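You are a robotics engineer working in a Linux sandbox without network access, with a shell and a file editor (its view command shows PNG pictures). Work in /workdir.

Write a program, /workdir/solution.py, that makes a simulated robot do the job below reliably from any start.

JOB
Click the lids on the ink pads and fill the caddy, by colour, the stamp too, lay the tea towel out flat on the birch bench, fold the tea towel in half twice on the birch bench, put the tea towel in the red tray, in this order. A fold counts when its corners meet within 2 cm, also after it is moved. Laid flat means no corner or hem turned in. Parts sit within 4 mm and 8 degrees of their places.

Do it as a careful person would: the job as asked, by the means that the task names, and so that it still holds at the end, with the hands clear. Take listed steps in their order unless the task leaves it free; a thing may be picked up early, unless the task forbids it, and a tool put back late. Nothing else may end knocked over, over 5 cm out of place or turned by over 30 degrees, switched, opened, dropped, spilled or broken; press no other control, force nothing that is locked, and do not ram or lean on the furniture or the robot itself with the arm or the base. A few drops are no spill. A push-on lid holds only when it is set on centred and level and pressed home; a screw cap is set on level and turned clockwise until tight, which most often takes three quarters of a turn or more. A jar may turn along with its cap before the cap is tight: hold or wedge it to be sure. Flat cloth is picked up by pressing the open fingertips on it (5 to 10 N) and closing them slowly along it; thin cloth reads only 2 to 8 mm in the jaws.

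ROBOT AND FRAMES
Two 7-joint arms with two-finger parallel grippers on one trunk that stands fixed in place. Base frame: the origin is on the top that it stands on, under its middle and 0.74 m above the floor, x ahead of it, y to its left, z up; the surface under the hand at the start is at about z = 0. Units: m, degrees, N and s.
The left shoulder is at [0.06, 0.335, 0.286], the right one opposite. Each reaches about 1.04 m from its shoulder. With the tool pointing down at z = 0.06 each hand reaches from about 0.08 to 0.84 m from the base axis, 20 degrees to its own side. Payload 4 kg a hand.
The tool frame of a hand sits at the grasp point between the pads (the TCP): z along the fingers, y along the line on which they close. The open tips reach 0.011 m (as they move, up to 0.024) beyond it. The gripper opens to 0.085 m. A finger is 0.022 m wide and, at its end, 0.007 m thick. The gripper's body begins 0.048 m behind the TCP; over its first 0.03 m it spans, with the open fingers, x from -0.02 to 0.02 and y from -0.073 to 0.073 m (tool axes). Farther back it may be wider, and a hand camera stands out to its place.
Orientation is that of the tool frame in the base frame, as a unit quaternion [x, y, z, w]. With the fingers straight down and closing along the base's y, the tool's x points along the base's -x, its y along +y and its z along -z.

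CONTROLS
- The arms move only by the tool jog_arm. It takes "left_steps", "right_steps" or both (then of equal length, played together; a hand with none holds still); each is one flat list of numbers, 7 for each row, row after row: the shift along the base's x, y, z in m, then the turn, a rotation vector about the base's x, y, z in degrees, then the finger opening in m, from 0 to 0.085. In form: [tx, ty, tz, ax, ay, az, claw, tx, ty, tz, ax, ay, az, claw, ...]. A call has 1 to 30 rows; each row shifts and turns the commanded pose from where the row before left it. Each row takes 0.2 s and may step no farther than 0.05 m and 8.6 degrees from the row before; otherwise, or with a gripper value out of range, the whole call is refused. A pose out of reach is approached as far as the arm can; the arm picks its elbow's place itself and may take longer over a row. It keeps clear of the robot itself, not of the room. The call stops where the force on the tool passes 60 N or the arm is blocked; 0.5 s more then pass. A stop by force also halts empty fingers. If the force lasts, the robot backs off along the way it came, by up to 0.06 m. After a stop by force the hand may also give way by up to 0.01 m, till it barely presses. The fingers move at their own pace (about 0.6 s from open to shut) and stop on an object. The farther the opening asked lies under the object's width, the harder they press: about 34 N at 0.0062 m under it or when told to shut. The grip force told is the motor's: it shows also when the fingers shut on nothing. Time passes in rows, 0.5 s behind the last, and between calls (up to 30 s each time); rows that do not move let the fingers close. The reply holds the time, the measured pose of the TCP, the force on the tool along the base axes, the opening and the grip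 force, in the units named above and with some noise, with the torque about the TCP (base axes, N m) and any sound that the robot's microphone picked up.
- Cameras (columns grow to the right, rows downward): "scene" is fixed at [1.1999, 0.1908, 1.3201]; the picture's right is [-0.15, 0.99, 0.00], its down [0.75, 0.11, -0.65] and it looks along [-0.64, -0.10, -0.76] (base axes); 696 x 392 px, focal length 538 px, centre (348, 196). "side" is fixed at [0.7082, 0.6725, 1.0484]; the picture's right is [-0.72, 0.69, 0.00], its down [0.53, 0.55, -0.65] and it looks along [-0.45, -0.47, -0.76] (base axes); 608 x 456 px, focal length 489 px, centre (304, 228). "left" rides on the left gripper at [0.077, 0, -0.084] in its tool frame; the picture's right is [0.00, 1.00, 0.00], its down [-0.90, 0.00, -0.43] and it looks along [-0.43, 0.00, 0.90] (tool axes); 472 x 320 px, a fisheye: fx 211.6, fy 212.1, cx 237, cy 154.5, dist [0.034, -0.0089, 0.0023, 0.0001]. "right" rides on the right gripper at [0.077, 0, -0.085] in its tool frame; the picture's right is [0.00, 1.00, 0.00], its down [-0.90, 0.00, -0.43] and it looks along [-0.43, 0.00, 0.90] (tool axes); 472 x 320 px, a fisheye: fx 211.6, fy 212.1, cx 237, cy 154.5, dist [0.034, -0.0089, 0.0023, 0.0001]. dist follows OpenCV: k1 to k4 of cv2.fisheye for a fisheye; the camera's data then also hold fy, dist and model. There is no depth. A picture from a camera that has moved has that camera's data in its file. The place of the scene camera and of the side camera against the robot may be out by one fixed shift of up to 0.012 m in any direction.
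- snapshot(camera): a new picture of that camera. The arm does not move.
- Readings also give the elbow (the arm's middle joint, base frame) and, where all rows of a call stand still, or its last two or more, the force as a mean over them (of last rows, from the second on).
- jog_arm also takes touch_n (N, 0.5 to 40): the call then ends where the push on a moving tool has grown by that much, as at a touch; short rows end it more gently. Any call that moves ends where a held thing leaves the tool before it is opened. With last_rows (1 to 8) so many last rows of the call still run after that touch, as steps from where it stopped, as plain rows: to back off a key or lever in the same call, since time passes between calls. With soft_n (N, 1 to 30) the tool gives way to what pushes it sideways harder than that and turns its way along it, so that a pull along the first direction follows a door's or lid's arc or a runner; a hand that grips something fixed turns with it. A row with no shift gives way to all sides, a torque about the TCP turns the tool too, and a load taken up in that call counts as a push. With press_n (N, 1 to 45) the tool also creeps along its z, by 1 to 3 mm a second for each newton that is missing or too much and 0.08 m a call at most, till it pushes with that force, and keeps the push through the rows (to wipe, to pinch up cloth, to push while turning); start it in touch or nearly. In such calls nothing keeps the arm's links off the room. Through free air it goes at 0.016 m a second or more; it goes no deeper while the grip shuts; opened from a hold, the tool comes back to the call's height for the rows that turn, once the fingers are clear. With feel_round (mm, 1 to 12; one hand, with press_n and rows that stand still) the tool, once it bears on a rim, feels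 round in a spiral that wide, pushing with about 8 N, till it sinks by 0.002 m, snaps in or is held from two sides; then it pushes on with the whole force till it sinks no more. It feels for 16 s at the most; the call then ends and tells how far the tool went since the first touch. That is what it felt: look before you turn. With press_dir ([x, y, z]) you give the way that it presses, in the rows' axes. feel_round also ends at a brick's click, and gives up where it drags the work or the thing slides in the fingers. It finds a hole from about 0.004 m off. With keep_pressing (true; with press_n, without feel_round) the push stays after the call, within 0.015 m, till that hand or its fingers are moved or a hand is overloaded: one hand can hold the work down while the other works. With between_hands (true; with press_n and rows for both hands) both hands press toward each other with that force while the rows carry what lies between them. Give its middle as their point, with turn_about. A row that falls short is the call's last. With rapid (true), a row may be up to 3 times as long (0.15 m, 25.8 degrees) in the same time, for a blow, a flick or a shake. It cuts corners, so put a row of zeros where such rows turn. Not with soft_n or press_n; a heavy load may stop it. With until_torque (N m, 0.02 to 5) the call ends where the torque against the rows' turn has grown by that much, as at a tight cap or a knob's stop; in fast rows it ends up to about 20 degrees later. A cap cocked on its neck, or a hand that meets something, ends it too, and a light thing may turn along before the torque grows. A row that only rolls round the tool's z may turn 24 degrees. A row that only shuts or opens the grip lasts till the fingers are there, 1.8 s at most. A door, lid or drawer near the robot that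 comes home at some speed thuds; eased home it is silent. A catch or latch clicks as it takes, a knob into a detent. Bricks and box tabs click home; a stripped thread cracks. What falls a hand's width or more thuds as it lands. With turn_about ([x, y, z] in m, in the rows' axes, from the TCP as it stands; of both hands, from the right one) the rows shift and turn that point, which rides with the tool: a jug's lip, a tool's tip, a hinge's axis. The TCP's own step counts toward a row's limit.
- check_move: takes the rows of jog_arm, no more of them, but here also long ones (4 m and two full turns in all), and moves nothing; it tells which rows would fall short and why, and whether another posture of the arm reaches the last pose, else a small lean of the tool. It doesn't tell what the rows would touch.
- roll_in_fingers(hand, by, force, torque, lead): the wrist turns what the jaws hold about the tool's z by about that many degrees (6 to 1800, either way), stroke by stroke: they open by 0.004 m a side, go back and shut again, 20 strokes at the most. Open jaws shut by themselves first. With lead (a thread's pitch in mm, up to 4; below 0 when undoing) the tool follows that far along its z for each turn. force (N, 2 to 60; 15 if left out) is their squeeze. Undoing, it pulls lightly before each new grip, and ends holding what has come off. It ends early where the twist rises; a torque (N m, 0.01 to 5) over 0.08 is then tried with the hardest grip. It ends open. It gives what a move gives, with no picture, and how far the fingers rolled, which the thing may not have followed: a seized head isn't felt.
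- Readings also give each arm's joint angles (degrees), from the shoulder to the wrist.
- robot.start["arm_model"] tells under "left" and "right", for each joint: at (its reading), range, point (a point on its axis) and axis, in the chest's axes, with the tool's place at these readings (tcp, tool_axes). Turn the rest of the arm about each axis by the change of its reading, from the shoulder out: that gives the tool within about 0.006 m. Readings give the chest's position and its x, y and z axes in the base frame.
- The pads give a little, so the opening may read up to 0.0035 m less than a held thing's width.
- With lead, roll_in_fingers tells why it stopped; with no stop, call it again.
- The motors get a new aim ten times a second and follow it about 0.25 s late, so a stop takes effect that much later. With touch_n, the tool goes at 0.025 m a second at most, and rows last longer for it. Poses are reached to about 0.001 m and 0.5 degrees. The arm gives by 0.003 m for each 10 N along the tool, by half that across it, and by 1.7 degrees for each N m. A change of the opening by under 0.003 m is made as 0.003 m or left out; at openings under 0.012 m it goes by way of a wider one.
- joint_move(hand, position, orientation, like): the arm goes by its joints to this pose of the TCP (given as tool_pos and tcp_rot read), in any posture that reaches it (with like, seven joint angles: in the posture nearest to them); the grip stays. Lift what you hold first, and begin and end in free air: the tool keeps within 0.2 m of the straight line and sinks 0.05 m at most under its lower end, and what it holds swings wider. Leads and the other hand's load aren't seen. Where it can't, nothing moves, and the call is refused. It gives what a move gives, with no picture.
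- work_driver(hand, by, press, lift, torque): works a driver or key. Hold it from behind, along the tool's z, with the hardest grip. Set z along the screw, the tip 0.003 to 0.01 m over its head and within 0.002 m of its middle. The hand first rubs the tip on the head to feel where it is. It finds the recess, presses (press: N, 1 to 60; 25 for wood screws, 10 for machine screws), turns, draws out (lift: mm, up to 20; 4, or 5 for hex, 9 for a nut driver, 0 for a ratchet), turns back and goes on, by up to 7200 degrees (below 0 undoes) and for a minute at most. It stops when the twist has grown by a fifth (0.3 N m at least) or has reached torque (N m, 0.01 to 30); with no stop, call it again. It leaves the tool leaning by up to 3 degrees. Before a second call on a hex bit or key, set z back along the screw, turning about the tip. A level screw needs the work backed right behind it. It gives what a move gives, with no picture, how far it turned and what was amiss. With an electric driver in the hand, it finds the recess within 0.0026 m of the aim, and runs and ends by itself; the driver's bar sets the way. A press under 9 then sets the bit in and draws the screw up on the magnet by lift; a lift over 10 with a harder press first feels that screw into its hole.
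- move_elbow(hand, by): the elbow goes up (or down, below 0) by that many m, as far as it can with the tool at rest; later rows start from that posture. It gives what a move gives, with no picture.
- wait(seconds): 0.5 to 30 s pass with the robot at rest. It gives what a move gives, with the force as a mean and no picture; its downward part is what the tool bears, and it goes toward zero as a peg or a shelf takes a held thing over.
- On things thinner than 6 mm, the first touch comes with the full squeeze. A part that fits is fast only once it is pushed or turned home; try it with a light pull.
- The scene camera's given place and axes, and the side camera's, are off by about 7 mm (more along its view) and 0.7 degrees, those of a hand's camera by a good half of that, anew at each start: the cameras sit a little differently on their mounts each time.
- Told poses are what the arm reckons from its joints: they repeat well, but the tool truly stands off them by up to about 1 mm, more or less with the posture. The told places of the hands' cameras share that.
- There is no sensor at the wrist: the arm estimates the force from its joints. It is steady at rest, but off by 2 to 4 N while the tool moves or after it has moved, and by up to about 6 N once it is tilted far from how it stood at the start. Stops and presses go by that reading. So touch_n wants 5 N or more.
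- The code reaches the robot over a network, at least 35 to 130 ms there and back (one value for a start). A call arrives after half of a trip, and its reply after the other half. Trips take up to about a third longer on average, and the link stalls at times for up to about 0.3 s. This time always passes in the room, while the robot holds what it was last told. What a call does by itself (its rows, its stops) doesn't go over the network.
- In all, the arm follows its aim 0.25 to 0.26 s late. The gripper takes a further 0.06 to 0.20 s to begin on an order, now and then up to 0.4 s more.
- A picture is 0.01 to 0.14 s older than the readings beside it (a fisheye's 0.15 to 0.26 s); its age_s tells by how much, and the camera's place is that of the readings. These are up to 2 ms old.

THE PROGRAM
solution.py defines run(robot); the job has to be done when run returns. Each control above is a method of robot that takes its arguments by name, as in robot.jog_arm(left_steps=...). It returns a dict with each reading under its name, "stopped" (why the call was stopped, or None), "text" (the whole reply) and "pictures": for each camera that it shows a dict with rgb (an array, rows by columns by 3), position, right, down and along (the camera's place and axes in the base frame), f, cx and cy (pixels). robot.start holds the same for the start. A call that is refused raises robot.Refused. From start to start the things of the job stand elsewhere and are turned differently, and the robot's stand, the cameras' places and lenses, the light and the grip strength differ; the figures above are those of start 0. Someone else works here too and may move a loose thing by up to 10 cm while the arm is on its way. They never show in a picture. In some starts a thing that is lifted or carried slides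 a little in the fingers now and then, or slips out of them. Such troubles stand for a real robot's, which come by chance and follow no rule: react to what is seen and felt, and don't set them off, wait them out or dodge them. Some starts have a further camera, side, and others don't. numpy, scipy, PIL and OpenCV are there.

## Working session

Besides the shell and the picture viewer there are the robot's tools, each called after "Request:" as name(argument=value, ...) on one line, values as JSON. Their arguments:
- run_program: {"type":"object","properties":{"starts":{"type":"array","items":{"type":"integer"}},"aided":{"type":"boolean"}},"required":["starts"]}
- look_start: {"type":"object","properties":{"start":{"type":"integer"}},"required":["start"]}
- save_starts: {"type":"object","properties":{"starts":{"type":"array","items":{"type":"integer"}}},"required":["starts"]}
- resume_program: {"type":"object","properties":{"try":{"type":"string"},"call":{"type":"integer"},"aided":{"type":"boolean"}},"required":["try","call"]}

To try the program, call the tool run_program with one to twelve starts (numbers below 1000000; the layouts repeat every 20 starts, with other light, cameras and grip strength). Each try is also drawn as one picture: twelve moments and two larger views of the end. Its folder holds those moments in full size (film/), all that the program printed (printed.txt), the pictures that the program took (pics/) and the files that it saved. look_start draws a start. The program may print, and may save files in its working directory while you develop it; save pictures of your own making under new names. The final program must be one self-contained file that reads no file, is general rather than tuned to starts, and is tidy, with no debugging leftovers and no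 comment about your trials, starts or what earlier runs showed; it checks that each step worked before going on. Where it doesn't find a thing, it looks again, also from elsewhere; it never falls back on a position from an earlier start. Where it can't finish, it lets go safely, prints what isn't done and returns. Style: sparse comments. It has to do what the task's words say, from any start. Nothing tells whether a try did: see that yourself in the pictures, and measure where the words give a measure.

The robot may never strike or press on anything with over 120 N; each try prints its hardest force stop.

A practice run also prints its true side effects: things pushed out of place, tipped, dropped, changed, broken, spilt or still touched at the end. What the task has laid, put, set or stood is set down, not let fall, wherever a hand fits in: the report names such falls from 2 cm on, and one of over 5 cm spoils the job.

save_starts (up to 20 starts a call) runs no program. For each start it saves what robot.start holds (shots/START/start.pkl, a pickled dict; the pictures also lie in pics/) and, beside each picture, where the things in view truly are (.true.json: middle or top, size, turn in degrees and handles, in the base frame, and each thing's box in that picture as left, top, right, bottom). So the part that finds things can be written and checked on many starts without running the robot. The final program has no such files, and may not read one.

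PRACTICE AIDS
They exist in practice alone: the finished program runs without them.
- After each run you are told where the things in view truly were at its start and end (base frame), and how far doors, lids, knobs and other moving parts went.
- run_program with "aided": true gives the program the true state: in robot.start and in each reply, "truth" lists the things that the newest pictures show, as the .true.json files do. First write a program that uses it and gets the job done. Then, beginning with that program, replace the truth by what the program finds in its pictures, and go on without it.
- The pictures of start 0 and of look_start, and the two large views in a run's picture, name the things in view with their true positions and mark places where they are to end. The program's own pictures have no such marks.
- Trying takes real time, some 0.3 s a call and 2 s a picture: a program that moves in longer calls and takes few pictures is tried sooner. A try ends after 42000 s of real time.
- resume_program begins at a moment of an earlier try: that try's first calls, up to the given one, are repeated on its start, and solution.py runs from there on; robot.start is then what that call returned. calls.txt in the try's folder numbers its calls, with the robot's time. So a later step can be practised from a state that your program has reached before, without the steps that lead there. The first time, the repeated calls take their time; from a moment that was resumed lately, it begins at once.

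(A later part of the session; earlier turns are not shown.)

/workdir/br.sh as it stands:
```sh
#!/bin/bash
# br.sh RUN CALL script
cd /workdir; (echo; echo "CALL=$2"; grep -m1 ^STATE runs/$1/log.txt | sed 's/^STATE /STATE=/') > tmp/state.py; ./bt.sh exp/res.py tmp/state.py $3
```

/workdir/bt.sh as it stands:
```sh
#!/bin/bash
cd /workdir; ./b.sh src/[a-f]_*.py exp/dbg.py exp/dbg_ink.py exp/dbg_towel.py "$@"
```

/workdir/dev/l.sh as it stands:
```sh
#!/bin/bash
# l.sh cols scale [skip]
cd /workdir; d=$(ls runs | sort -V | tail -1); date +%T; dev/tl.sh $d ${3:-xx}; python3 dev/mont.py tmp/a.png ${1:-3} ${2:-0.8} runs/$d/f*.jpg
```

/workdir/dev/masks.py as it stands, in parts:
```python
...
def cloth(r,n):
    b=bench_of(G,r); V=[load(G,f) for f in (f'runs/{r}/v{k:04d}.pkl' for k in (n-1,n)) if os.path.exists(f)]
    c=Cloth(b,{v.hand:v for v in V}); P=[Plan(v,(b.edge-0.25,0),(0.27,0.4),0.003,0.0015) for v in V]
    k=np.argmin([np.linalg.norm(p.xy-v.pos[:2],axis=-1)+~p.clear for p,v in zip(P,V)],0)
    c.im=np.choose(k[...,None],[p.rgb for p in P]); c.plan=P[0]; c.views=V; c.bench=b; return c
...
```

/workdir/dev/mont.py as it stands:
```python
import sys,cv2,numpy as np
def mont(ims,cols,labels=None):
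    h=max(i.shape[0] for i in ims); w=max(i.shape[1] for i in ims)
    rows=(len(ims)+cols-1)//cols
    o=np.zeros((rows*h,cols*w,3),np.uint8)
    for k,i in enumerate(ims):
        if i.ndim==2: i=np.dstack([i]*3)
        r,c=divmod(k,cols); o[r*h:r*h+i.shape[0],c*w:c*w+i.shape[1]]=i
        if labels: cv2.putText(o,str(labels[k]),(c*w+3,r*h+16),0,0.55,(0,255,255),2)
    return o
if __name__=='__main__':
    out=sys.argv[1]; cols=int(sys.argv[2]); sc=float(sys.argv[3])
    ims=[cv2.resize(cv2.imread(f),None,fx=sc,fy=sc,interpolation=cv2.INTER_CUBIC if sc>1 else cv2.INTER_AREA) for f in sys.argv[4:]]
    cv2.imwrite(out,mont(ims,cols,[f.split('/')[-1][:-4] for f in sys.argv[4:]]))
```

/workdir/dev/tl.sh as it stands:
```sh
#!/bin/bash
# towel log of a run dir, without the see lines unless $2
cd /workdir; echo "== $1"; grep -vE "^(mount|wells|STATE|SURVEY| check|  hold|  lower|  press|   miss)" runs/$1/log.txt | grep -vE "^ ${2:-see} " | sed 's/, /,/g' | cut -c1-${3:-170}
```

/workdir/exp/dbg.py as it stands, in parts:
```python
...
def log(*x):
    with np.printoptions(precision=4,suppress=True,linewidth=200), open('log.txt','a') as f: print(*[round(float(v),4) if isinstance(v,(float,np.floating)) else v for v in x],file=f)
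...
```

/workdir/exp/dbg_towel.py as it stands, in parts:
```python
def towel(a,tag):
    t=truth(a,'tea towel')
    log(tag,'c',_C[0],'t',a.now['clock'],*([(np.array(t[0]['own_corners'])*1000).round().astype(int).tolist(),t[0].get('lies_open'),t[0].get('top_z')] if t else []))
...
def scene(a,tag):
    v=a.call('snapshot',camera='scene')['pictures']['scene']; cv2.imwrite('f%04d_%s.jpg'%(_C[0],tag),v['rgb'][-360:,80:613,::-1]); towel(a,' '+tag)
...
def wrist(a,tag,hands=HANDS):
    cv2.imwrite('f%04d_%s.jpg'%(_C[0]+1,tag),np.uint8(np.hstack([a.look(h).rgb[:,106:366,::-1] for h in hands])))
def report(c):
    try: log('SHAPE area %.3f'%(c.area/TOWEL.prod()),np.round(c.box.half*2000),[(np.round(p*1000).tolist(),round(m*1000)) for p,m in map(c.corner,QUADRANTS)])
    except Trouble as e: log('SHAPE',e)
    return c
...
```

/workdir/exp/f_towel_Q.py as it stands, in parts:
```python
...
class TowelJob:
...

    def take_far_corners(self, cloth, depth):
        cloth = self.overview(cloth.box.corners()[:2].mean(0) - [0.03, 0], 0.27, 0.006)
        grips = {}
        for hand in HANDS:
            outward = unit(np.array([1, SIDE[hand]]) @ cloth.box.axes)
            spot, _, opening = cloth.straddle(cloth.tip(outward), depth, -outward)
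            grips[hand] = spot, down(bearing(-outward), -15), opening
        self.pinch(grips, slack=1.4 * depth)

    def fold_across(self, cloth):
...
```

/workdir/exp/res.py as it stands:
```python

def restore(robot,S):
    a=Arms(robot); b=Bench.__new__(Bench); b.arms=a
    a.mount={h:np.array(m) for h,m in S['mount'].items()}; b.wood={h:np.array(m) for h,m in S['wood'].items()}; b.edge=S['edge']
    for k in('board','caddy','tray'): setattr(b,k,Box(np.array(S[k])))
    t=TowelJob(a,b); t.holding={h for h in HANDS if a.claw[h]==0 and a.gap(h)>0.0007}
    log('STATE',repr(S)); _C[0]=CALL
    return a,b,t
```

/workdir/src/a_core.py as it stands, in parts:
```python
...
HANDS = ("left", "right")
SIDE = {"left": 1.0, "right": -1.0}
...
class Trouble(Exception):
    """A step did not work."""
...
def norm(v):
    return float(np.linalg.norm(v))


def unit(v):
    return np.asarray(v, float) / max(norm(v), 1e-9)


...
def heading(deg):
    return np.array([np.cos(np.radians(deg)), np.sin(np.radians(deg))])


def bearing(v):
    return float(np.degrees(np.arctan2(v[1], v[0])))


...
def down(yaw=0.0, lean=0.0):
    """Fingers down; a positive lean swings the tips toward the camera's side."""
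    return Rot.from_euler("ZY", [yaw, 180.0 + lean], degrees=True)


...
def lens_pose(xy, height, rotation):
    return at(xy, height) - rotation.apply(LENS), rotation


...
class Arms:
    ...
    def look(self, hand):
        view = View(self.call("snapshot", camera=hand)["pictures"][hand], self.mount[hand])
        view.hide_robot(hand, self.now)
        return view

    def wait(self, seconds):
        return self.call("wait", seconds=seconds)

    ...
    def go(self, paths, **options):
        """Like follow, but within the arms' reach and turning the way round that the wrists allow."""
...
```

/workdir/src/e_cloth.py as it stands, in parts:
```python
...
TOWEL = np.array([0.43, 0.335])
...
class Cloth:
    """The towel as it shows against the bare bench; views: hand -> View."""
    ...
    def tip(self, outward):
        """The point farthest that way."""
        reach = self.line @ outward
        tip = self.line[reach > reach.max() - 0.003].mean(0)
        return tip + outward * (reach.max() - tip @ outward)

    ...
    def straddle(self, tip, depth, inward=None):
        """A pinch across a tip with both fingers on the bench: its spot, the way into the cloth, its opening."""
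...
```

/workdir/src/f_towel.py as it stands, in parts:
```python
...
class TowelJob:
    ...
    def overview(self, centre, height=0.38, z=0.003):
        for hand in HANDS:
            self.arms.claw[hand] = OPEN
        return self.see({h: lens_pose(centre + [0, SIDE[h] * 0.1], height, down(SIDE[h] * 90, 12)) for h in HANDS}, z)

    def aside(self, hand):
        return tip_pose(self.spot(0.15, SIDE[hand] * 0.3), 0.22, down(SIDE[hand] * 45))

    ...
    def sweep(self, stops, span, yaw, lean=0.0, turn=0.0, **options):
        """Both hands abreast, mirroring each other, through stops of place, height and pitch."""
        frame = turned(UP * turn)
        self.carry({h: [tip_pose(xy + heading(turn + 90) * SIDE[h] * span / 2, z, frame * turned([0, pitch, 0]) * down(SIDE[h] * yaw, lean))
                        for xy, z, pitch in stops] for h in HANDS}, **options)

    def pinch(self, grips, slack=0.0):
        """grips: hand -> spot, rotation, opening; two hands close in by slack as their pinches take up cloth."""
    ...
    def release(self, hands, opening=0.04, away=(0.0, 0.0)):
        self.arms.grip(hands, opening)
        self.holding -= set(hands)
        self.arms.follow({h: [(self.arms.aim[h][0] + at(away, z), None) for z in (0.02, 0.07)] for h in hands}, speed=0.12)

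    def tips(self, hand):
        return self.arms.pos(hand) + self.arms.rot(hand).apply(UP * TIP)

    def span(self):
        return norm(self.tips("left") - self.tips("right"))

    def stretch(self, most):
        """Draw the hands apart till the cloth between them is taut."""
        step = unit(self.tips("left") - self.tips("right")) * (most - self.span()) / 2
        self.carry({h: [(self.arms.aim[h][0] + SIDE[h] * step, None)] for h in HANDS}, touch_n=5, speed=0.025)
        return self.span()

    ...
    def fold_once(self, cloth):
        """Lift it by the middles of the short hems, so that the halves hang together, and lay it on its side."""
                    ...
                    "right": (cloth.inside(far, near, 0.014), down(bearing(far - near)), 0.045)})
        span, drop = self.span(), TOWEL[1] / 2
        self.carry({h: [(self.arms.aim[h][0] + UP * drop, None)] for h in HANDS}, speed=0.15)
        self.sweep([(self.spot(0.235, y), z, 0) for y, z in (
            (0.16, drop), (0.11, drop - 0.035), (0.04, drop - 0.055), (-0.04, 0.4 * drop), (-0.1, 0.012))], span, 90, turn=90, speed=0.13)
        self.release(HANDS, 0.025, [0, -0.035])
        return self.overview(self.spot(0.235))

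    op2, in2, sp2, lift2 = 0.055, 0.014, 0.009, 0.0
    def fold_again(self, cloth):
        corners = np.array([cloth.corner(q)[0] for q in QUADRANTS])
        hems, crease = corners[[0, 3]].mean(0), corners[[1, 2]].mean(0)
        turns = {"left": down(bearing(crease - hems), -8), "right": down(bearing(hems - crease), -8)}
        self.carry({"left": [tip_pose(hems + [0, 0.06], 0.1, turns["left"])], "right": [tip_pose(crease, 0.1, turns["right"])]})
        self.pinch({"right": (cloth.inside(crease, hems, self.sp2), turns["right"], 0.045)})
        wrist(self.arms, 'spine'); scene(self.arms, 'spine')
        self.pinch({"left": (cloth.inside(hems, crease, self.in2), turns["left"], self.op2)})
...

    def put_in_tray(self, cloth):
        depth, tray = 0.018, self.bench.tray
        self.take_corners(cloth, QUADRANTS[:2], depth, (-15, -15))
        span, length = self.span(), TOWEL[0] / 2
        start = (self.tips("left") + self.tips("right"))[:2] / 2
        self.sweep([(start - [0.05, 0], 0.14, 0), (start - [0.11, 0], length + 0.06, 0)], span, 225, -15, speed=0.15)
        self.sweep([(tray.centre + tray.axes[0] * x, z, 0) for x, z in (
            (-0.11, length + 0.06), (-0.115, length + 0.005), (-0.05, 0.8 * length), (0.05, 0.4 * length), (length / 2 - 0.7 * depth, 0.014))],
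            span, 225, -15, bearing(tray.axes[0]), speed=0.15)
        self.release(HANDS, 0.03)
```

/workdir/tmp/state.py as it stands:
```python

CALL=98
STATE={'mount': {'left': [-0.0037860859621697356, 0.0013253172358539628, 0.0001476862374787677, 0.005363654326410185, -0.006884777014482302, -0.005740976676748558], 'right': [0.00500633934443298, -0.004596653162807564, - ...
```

View /workdir/tmp/a.png

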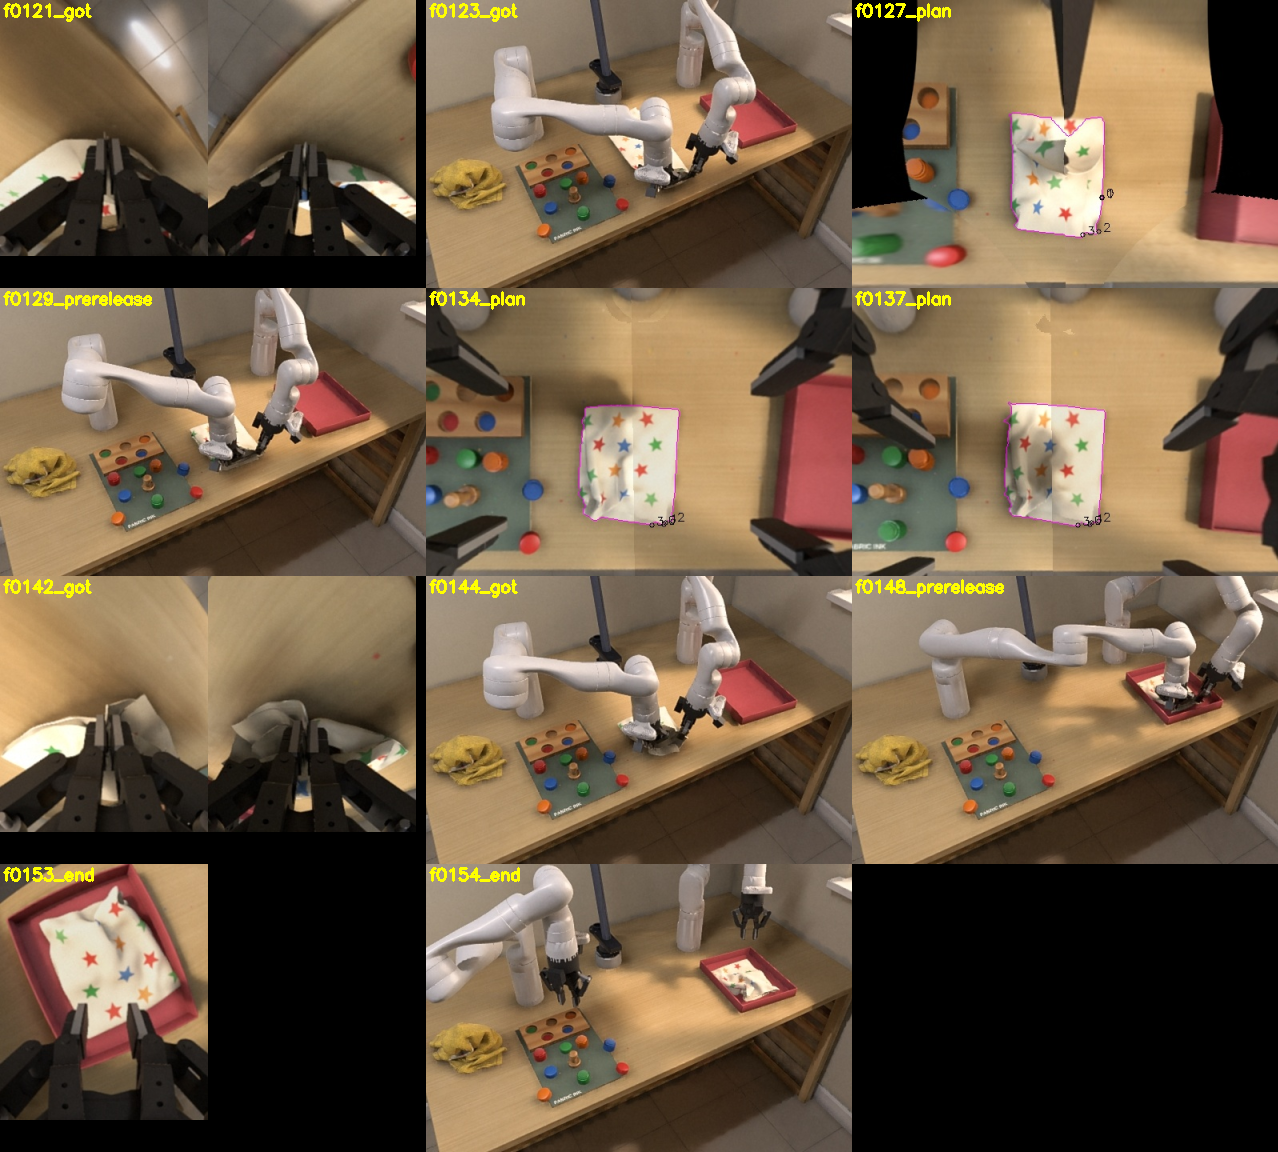

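```bash
cd /workdir && python3 - <<'E'
p='src/f_towel.py'; s=open(p).read()
open('exp/f_towel_C.py','w').write(s)
i=s.index('    op2, in2'); j=s.index('    def put_in_tray')
s=s[:i]+'''    def take_far_corners(self, cloth, depth):
        grips = {}
        for hand in HANDS:
            outward = unit(np.array([1, SIDE[hand]]) @ cloth.box.axes)
            spot, _, opening = cloth.straddle(cloth.tip(outward), depth, -outward)
            grips[hand] = spot, down(bearing(-outward), -15), opening
        self.pinch(grips, slack=depth)

'''+s[j:]
open(p,'w').write(s)
E
cat > exp/r_b.py <<'E'
def run(robot):
    a,b,t=restore(robot,STATE)
    try:
        c=Cloth(b,{h:a.look(h) for h in HANDS})
        t.take_far_corners(c,0.017); t.stretch(0.14); span=t.span()-0.003
        def S(stops,v=0.2): t.sweep([(t.spot(back,y),z,p) for back,y,z,p in stops],span,225,-15,speed=v)
        S([(0.1,0,0.22,0),(0.2,0,0.45,0)]); a.wait(0.5); scene(a,'hang')
        for tag,path in (('brush',[(0.05,0,0.44,-15),(0.1,0,0.39,-10),(0.2,0,0.33,0),(0.33,0,0.2,0)]),
                         ('edge_spine',[(-0.045,0.07,0.44,-25),(-0.045,0.07,0.32,-20),(0.37,-0.04,0.17,0)]),
                         ('edge',[(-0.045,0,0.44,-25),(-0.045,0,0.32,-20),(0.37,0,0.17,0)]),
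                         ('deep',[(-0.045,0,0.44,-25),(-0.045,0,0.12,-10),(0.15,0,0.08,0),(0.43,0,0.08,0)]),
                         ('brush_spine',[(0.05,0.07,0.44,-15),(0.1,0.05,0.39,-10),(0.2,0.0,0.33,0),(0.33,-0.04,0.2,0)])):
            S(path); scene(a,tag)
            if tag!='brush_spine': S([(0.25,0,0.45,0)]); scene(a,'hang')
    except Trouble as e: log('TROUBLE',e); scene(a,'trouble')
E
./br.sh 031_start11 112 exp/r_b.py
```

```text
(no output)
```

Request:
resume_program(try="031_start11", call=112, aided=true)

```text
start 11: the program ran to its end; ended at 279 s after 31 calls; force stops 0; side effects: towel is still touched; picture: runs/032_start11/film.png
truly, at the start (base frame, m): round ink pad middle [0.345, -0.393, 0.02], turned -172.0 degrees; round ink pad middle [0.408, -0.196, 0.018], turned -162.0 degrees; round ink pad middle [0.484, -0.315, 0.02], turned 90.0 degrees; round ink pad middle [0.357, -0.264, 0.02], turned 3.0 degrees; star stamp middle [0.418, -0.315, 0.031], turned 90.0 degrees; ink pad lid middle [0.505, -0.206, 0.014], turned 121.0 degrees; ink pad lid middle [0.418, -0.387, 0.014], turned -90.0 degrees; ink pad lid middle [0.352, -0.315, 0.014], turned -90.0 degrees; ink pad lid middle [0.482, -0.43, 0.013], turned 125.0 degrees; tea towel middle [0.352, 0.021, 0.022], its own corners [[0.455, 0.097, 0.001], [0.362, 0.045, 0.001], [0.251, 0.071, 0.001], [0.42, -0.04, 0.001]], 20% lying open; birch bench top [0.165, 0.03, 0.0], turned 90.0 degrees; towel tray top [0.353, 0.378, 0.004], turned 84.0 degrees; ink board middle [0.36, -0.315, 0.003], turned 90.0 degrees; ink caddy middle [0.258, -0.315, 0.013], turned 90.0 degrees; red tray middle [0.353, 0.378, 0.018], turned 84.0 degrees
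truly, at the end (base frame, m): round ink pad middle [0.345, -0.393, 0.02], turned -172.0 degrees; round ink pad middle [0.408, -0.196, 0.018], turned -162.0 degrees; round ink pad middle [0.484, -0.315, 0.02], turned 90.0 degrees; round ink pad middle [0.357, -0.264, 0.02], turned 3.0 degrees; star stamp middle [0.418, -0.315, 0.031], turned 90.0 degrees; ink pad lid middle [0.505, -0.203, 0.014], turned 122.0 degrees; ink pad lid middle [0.418, -0.387, 0.014], turned -90.0 degrees; ink pad lid middle [0.352, -0.315, 0.014], turned -90.0 degrees; ink pad lid middle [0.482, -0.43, 0.013], turned 125.0 degrees; tea towel middle [0.298, -0.03, 0.063], its own corners [[0.236, 0.034, 0.207], [0.236, 0.034, 0.201], [0.455, 0.075, 0.001], [0.465, 0.07, 0.001]], 32% lying open; birch bench top [0.165, 0.03, 0.0], turned 90.0 degrees; towel tray top [0.353, 0.378, 0.004], turned 84.0 degrees; ink caddy middle [0.258, -0.315, 0.013], turned 90.0 degrees; ink board middle [0.36, -0.315, 0.003], turned 90.0 degrees; red tray middle [0.353, 0.378, 0.018], turned 84.0 degrees
```

```bash
cd /workdir && dev/l.sh 4 0.6
```

```text
08:48:26
== 032_start11
 see c 114 t 220.2 [[537,47,2],[529,50,2],[100,52,6],[99,48,2]] 0.5 0.016
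 elbow 116 l 0.039 [0.3  0.09 0.53] [0.33 0.17 0.57] 1.8
 elbow 117 r 0.021 [ 0.32 -0.15  0.57] [ 0.33 -0.19  0.58] 1.4
 pinch c 120 [('l',[519.0,37.0],-135,75,0.0023),('r',[519.0,-102.0],135,64,0.0023)]
 stretch 0.1223 [0.0023,0.0023] [-0.3 -2.4 -0.8]
 hang c 124 t 239.8 [[367,75,455],[366,76,450],[324,14,38],[332,3,33]] 0.07 0.463
 brush c 126 t 244.2 [[236,74,205],[236,75,200],[461,18,5],[471,10,2]] 0.31 0.214
 hang c 128 t 246.6 [[316,75,455],[316,76,450],[268,11,37],[282,8,33]] 0.07 0.464
 edge_spine c 130 t 252.1 [[196,34,177],[196,35,171],[477,40,1],[477,39,3]] 0.36 0.183
 hang c 132 t 254.6 [[316,74,457],[316,75,451],[302,22,34],[310,17,32]] 0.08 0.463
 edge c 134 t 260.8 [[197,74,177],[196,75,171],[486,50,1],[488,48,2]] 0.37 0.183
 hang c 136 t 263.2 [[317,74,457],[317,75,451],[288,19,34],[296,13,31]] 0.07 0.463
 deep c 139 t 270.9 [[137,74,88],[137,75,82],[494,42,1],[493,40,3]] 0.44 0.094
 hang c 141 t 273.9 [[318,74,457],[317,75,451],[303,22,33],[314,18,31]] 0.07 0.463
 brush_spine c 143 t 278.7 [[236,34,207],[236,34,201],[455,75,1],[465,70,1]] 0.32 0.213
```

View /workdir/tmp/a.png

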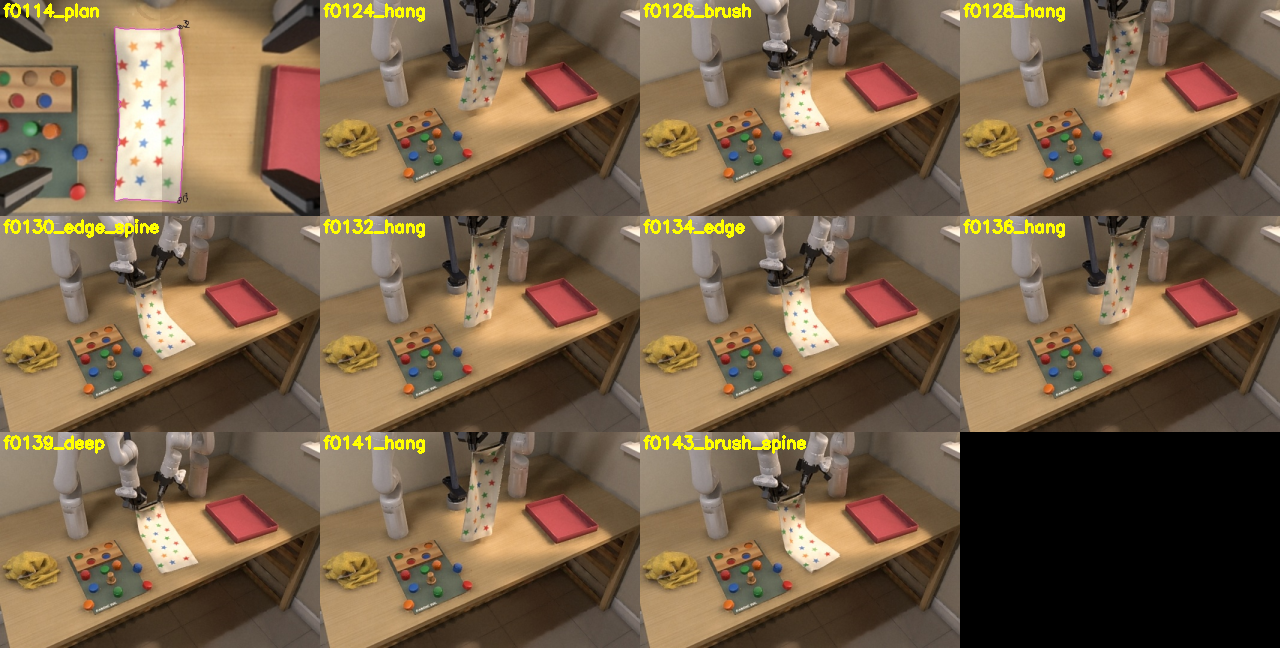

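```bash
cd /workdir && python3 - <<'E'
p='src/f_towel.py'; s=open(p).read()
i=s.index('    def take_far_corners')
s=s[:i]+'''    def take_far_corners(self, cloth, depth):
        """Pinch all layers at both far corners and draw the end between them taut."""
        grips = {}
        for hand in HANDS:
            outward = unit(np.array([1, SIDE[hand]]) @ cloth.box.axes)
            spot, _, opening = cloth.straddle(cloth.tip(outward), depth, -outward)
            grips[hand] = spot, down(bearing(-outward), -15), opening
        self.pinch(grips, slack=depth)
        return self.stretch(TOWEL[1] / 2 - 0.027) - 0.003

    def fold_again(self, cloth):
        """Hang it by the far end, draw the lower half in over the edge and bring the held end back onto the other."""
        depth = 0.017
        span = self.take_far_corners(cloth, depth)
        self.sweep([(self.spot(0.1), 0.22, 0)], span, 225, -15)
        for _ in range(3):
            self.sweep([(self.spot(back), z, pitch) for back, z, pitch in (
                (0.14, 0.44, -10), (-0.045, 0.44, -25), (-0.045, 0.32, -20), (0.37, 0.17, 0), (0.26, 0.18, 0), (0.16, 0.11, -15))],
                span, 225, -15, speed=0.18, settle=1)
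            lower = Cloth(self.bench, {h: self.arms.look(h) for h in HANDS}, 0.005)
            left, right = (lower.tip(heading(SIDE[h] * 40)) for h in HANDS)
            log('  lower', left, right, norm(left - right))
            if abs(norm(left - right) - TOWEL[1] / 2 + 0.003) < 0.01:
                break
        else:
            raise Trouble("the layers of the tea towel have shifted")
        turn = bearing(left - right) - 90
        goal = left - heading(turn + 45) * depth - heading(turn + 90) * span / 2
        self.sweep([(goal - heading(turn) * 0.012, 0.045, 0), (goal, 0.014, 0)], span, 225, -15, turn, speed=0.08)
        self.release(HANDS)
        return self.overview(goal - [0.07, 0], 0.28, 0.006)

    def put_in_tray(self, cloth):
        depth, tray, length = 0.018, self.bench.tray, TOWEL[0] / 2
        span = self.take_far_corners(cloth, depth)
        wrist(self.arms, 'k4'); towel(self.arms, 'k4')
        start = (self.tips("left") + self.tips("right"))[:2] / 2
        self.sweep([(start - [0.05, 0], 0.14, 0), (start - [0.11, 0], length + 0.06, 0)], span, 225, -15, speed=0.15)
        self.sweep([(tray.centre + tray.axes[0] * x, z, 0) for x, z in (
            (-0.11, length + 0.06), (-0.115, length + 0.005), (-0.05, 0.8 * length), (0.05, 0.4 * length), (length / 2 - 0.7 * depth, 0.014))],
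            span, 225, -15, bearing(tray.axes[0]), speed=0.15)
        self.release(HANDS, 0.03)
'''
open(p,'w').write(s)
E
cat > exp/r_f1.py <<'E'
def run(robot):
    a,b,t=restore(robot,STATE)
    try:
        c=Cloth(b,{h:a.look(h) for h in HANDS})
        if c.area>0.1: c=report(t.fold_once(c))
        if c.area>0.055: c=report(t.fold_again(c)); scene(a,'folded')
        t.put_in_tray(c)
        a.go({'right':[t.aside('right')]}); a.go({'left':[lens_pose(b.tray.centre,0.28,down(150,20))]}); wrist(a,'end',['left']); scene(a,'end')
    except Trouble as e: log('TROUBLE',e); scene(a,'trouble')
E
./br.sh 031_start11 112 exp/r_f1.py
```

```text
(no output)
```

Request:
resume_program(try="031_start11", call=112, aided=true)

```text
start 11: the program ran to its end; ended at 293 s after 38 calls; force stops 0; side effects: none; picture: runs/033_start11/film.png
truly, at the start (base frame, m): round ink pad middle [0.345, -0.393, 0.02], turned -172.0 degrees; round ink pad middle [0.408, -0.196, 0.018], turned -162.0 degrees; round ink pad middle [0.484, -0.315, 0.02], turned 90.0 degrees; round ink pad middle [0.357, -0.264, 0.02], turned 3.0 degrees; star stamp middle [0.418, -0.315, 0.031], turned 90.0 degrees; ink pad lid middle [0.505, -0.206, 0.014], turned 121.0 degrees; ink pad lid middle [0.418, -0.387, 0.014], turned -90.0 degrees; ink pad lid middle [0.352, -0.315, 0.014], turned -90.0 degrees; ink pad lid middle [0.482, -0.43, 0.013], turned 125.0 degrees; tea towel middle [0.352, 0.021, 0.022], its own corners [[0.455, 0.097, 0.001], [0.362, 0.045, 0.001], [0.251, 0.071, 0.001], [0.42, -0.04, 0.001]], 20% lying open; birch bench top [0.165, 0.03, 0.0], turned 90.0 degrees; towel tray top [0.353, 0.378, 0.004], turned 84.0 degrees; ink board middle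 [0.36, -0.315, 0.003], turned 90.0 degrees; ink caddy middle [0.258, -0.315, 0.013], turned 90.0 degrees; red tray middle [0.353, 0.378, 0.018], turned 84.0 degrees
truly, at the end (base frame, m): round ink pad middle [0.345, -0.393, 0.02], turned -172.0 degrees; round ink pad middle [0.408, -0.196, 0.018], turned -162.0 degrees; round ink pad middle [0.484, -0.315, 0.02], turned 90.0 degrees; round ink pad middle [0.357, -0.264, 0.02], turned 3.0 degrees; star stamp middle [0.418, -0.315, 0.031], turned 90.0 degrees; ink pad lid middle [0.505, -0.203, 0.014], turned 122.0 degrees; ink pad lid middle [0.418, -0.387, 0.014], turned -90.0 degrees; ink pad lid middle [0.352, -0.315, 0.014], turned -90.0 degrees; ink pad lid middle [0.482, -0.43, 0.013], turned 125.0 degrees; tea towel middle [0.352, 0.36, 0.016], its own corners [[0.475, 0.43, 0.012], [0.472, 0.423, 0.012], [0.299, 0.275, 0.018], [0.462, 0.428, 0.005]], 22% lying open; birch bench top [0.165, 0.03, 0.0], turned 90.0 degrees; towel tray top [0.353, 0.378, 0.004], turned 84.0 degrees; red tray middle [0.353, 0.378, 0.018], turned 84.0 degrees; ink board middle [0.36, -0.315, 0.003], turned 90.0 degrees; ink caddy middle [0.258, -0.315, 0.013], turned 90.0 degrees; yellow t-shirt middle [0.209, -0.57, 0.032], its own corners (two of the hem, then the upper outer ends) [[0.205, -0.491, 0.001], [0.213, -0.563, 0.001], [0.111, -0.619, 0.001], [0.286, -0.515, 0.001]], the middle of its top edge [0.187, -0.654, 0.005], 20% lying open
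```

```bash
cd /workdir && dev/l.sh 4 0.6
```

```text
08:54:57
== 033_start11
 see c 114 t 220.2 [[537,47,2],[529,50,2],[100,52,6],[99,48,2]] 0.5 0.016
 elbow 116 l 0.039 [0.3  0.09 0.53] [0.33 0.17 0.57] 1.8
 elbow 117 r 0.021 [ 0.32 -0.15  0.56] [ 0.33 -0.2   0.58] 1.4
 pinch c 121 [('l',[519.0,36.0],-135,76,0.0043),('r',[520.0,-101.0],135,61,0.0032)]
 stretch 0.1194 [0.0043,0.0032] [-0.8 -2.9 -0.6]
 see c 127 t 249.8 [[404,74,118],[406,70,112],[457,63,7],[469,43,1]] 0.25 0.126
   tips [[449.0,43.0,14.0],[443.0,-73.0,14.0]]
 see c 133 t 259.2 [[469,56,10],[469,47,5],[458,62,1],[471,39,1]] 0.26 0.036
SHAPE area 0.249 [217. 172.] [([473.0,59.0],9),([454.0,-108.0],0),([252.0,-102.0],2),([253.0,65.0],3)]
 folded c 134 t 259.2 [[469,56,10],[469,47,5],[458,62,1],[471,39,1]] 0.26 0.036
 pinch c 138 [('l',[450.0,43.0],-137,84,0.0035),('r',[443.0,-94.0],133,74,0.0041)]
 stretch 0.1207 [0.0035,0.0041] [-1.2 -1.8 -0.7]
k4 c 141 t 270.7 [[464,51,42],[457,43,36],[464,58,5],[458,38,22]] 0.23 0.066
 elbow 144 l 0.02 [0.37 0.32 0.57] [0.35 0.38 0.59] 1.4
   tips [[445.0,428.0,14.0],[434.0,309.0,14.0]]
 end c 150 t 292.8 [[475,430,12],[472,423,12],[299,275,18],[462,428,5]] 0.22 0.053
```

View /workdir/tmp/a.png

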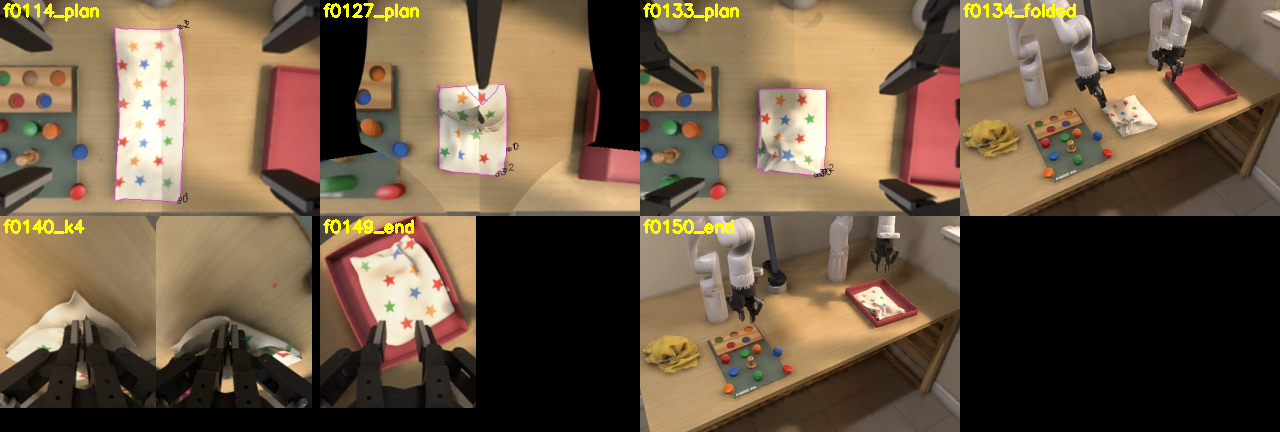

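```bash
cd /workdir && sed -n 118,126p runs/033_start11/calls.txt; cat > exp/r_b.py <<'E'
def run(robot):
    a,b,t=restore(robot,STATE)
    try:
        span=t.span()-0.003
        def S(stops,v=0.18): t.sweep([(t.spot(back),z,p) for back,z,p in stops],span,225,-15,speed=v)
        S([(0.1,0.22,0),(0.14,0.44,-10),(-0.045,0.44,-25),(-0.045,0.32,-20)]); scene(a,'hang')
        S([(0.37,0.17,0)]); scene(a,'drag'); S([(0.26,0.18,0)]); scene(a,'r1'); S([(0.16,0.11,-15)]); scene(a,'r2')
        S([(0.14,0.44,-10),(-0.045,0.44,-25),(-0.045,0.2,-20)]); scene(a,'hang')
        S([(0.2,0.12,0),(0.39,0.12,0)]); scene(a,'drag'); S([(0.28,0.21,0)]); scene(a,'r1'); S([(0.15,0.11,-15)]); scene(a,'r2')
    except Trouble as e: log('TROUBLE',e); scene(a,'trouble')
E
./br.sh 033_start11 122 exp/r_b.py
```

```text
118 229.8 s jog_arm
119 233.4 s jog_arm
120 234.5 s wait
121 235.6 s jog_arm
122 236.9 s jog_arm
123 238.8 s jog_arm
124 245.5 s jog_arm
125 249.8 s jog_arm
126 249.9 s snapshot
```

Request:
resume_program(try="033_start11", call=122, aided=true)

```text
start 11: the program ran to its end; ended at 264 s after 16 calls; force stops 0; side effects: towel is still touched; picture: runs/034_start11/film.png
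truly, at the start (base frame, m): round ink pad middle [0.345, -0.393, 0.02], turned -172.0 degrees; round ink pad middle [0.408, -0.196, 0.018], turned -162.0 degrees; round ink pad middle [0.484, -0.315, 0.02], turned 90.0 degrees; round ink pad middle [0.357, -0.264, 0.02], turned 3.0 degrees; star stamp middle [0.418, -0.315, 0.031], turned 90.0 degrees; ink pad lid middle [0.505, -0.206, 0.014], turned 121.0 degrees; ink pad lid middle [0.418, -0.387, 0.014], turned -90.0 degrees; ink pad lid middle [0.352, -0.315, 0.014], turned -90.0 degrees; ink pad lid middle [0.482, -0.43, 0.013], turned 125.0 degrees; tea towel middle [0.352, 0.021, 0.022], its own corners [[0.455, 0.097, 0.001], [0.362, 0.045, 0.001], [0.251, 0.071, 0.001], [0.42, -0.04, 0.001]], 20% lying open; birch bench top [0.165, 0.03, 0.0], turned 90.0 degrees; towel tray top [0.353, 0.378, 0.004], turned 84.0 degrees; ink board middle [0.36, -0.315, 0.003], turned 90.0 degrees; ink caddy middle [0.258, -0.315, 0.013], turned 90.0 degrees; red tray middle [0.353, 0.378, 0.018], turned 84.0 degrees
truly, at the end (base frame, m): round ink pad middle [0.345, -0.393, 0.02], turned -172.0 degrees; round ink pad middle [0.408, -0.196, 0.018], turned -162.0 degrees; round ink pad middle [0.484, -0.315, 0.02], turned 90.0 degrees; round ink pad middle [0.357, -0.264, 0.02], turned 3.0 degrees; star stamp middle [0.418, -0.315, 0.031], turned 90.0 degrees; ink pad lid middle [0.505, -0.203, 0.014], turned 122.0 degrees; ink pad lid middle [0.418, -0.387, 0.014], turned -90.0 degrees; ink pad lid middle [0.352, -0.315, 0.014], turned -90.0 degrees; ink pad lid middle [0.482, -0.43, 0.013], turned 125.0 degrees; tea towel middle [0.363, -0.014, 0.027], its own corners [[0.414, 0.075, 0.118], [0.415, 0.071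, 0.112], [0.477, 0.058, 0.001], [0.484, 0.049, 0.001]], 25% lying open; birch bench top [0.165, 0.03, 0.0], turned 90.0 degrees; towel tray top [0.353, 0.378, 0.004], turned 84.0 degrees; ink board middle [0.36, -0.315, 0.003], turned 90.0 degrees; ink caddy middle [0.258, -0.315, 0.013], turned 90.0 degrees; red tray middle [0.353, 0.378, 0.018], turned 84.0 degrees
```

```bash
cd /workdir && dev/l.sh 4 0.6
```

```text
09:00:48
== 034_start11
 hang c 124 t 242.9 [[608,74,328],[610,70,322],[576,23,-82],[557,-17,-74]] 0.07 0.335
 drag c 126 t 246.7 [[196,75,175],[196,71,168],[452,65,6],[463,38,1]] 0.35 0.187
 r1 c 128 t 248.5 [[306,74,185],[306,70,178],[452,65,6],[463,38,1]] 0.28 0.197
 r2 c 130 t 250.3 [[404,74,117],[406,70,111],[452,65,6],[463,38,1]] 0.26 0.126
 hang c 132 t 256.3 [[608,74,209],[610,71,203],[595,51,-207],[595,11,-215]] 0.07 0.217
 drag c 134 t 259.9 [[174,75,126],[174,71,119],[477,57,1],[484,49,1]] 0.39 0.136
 r1 c 136 t 261.7 [[285,75,215],[285,71,208],[477,58,1],[484,49,1]] 0.27 0.227
 r2 c 138 t 263.7 [[414,75,118],[415,71,112],[477,58,1],[484,49,1]] 0.25 0.126
```

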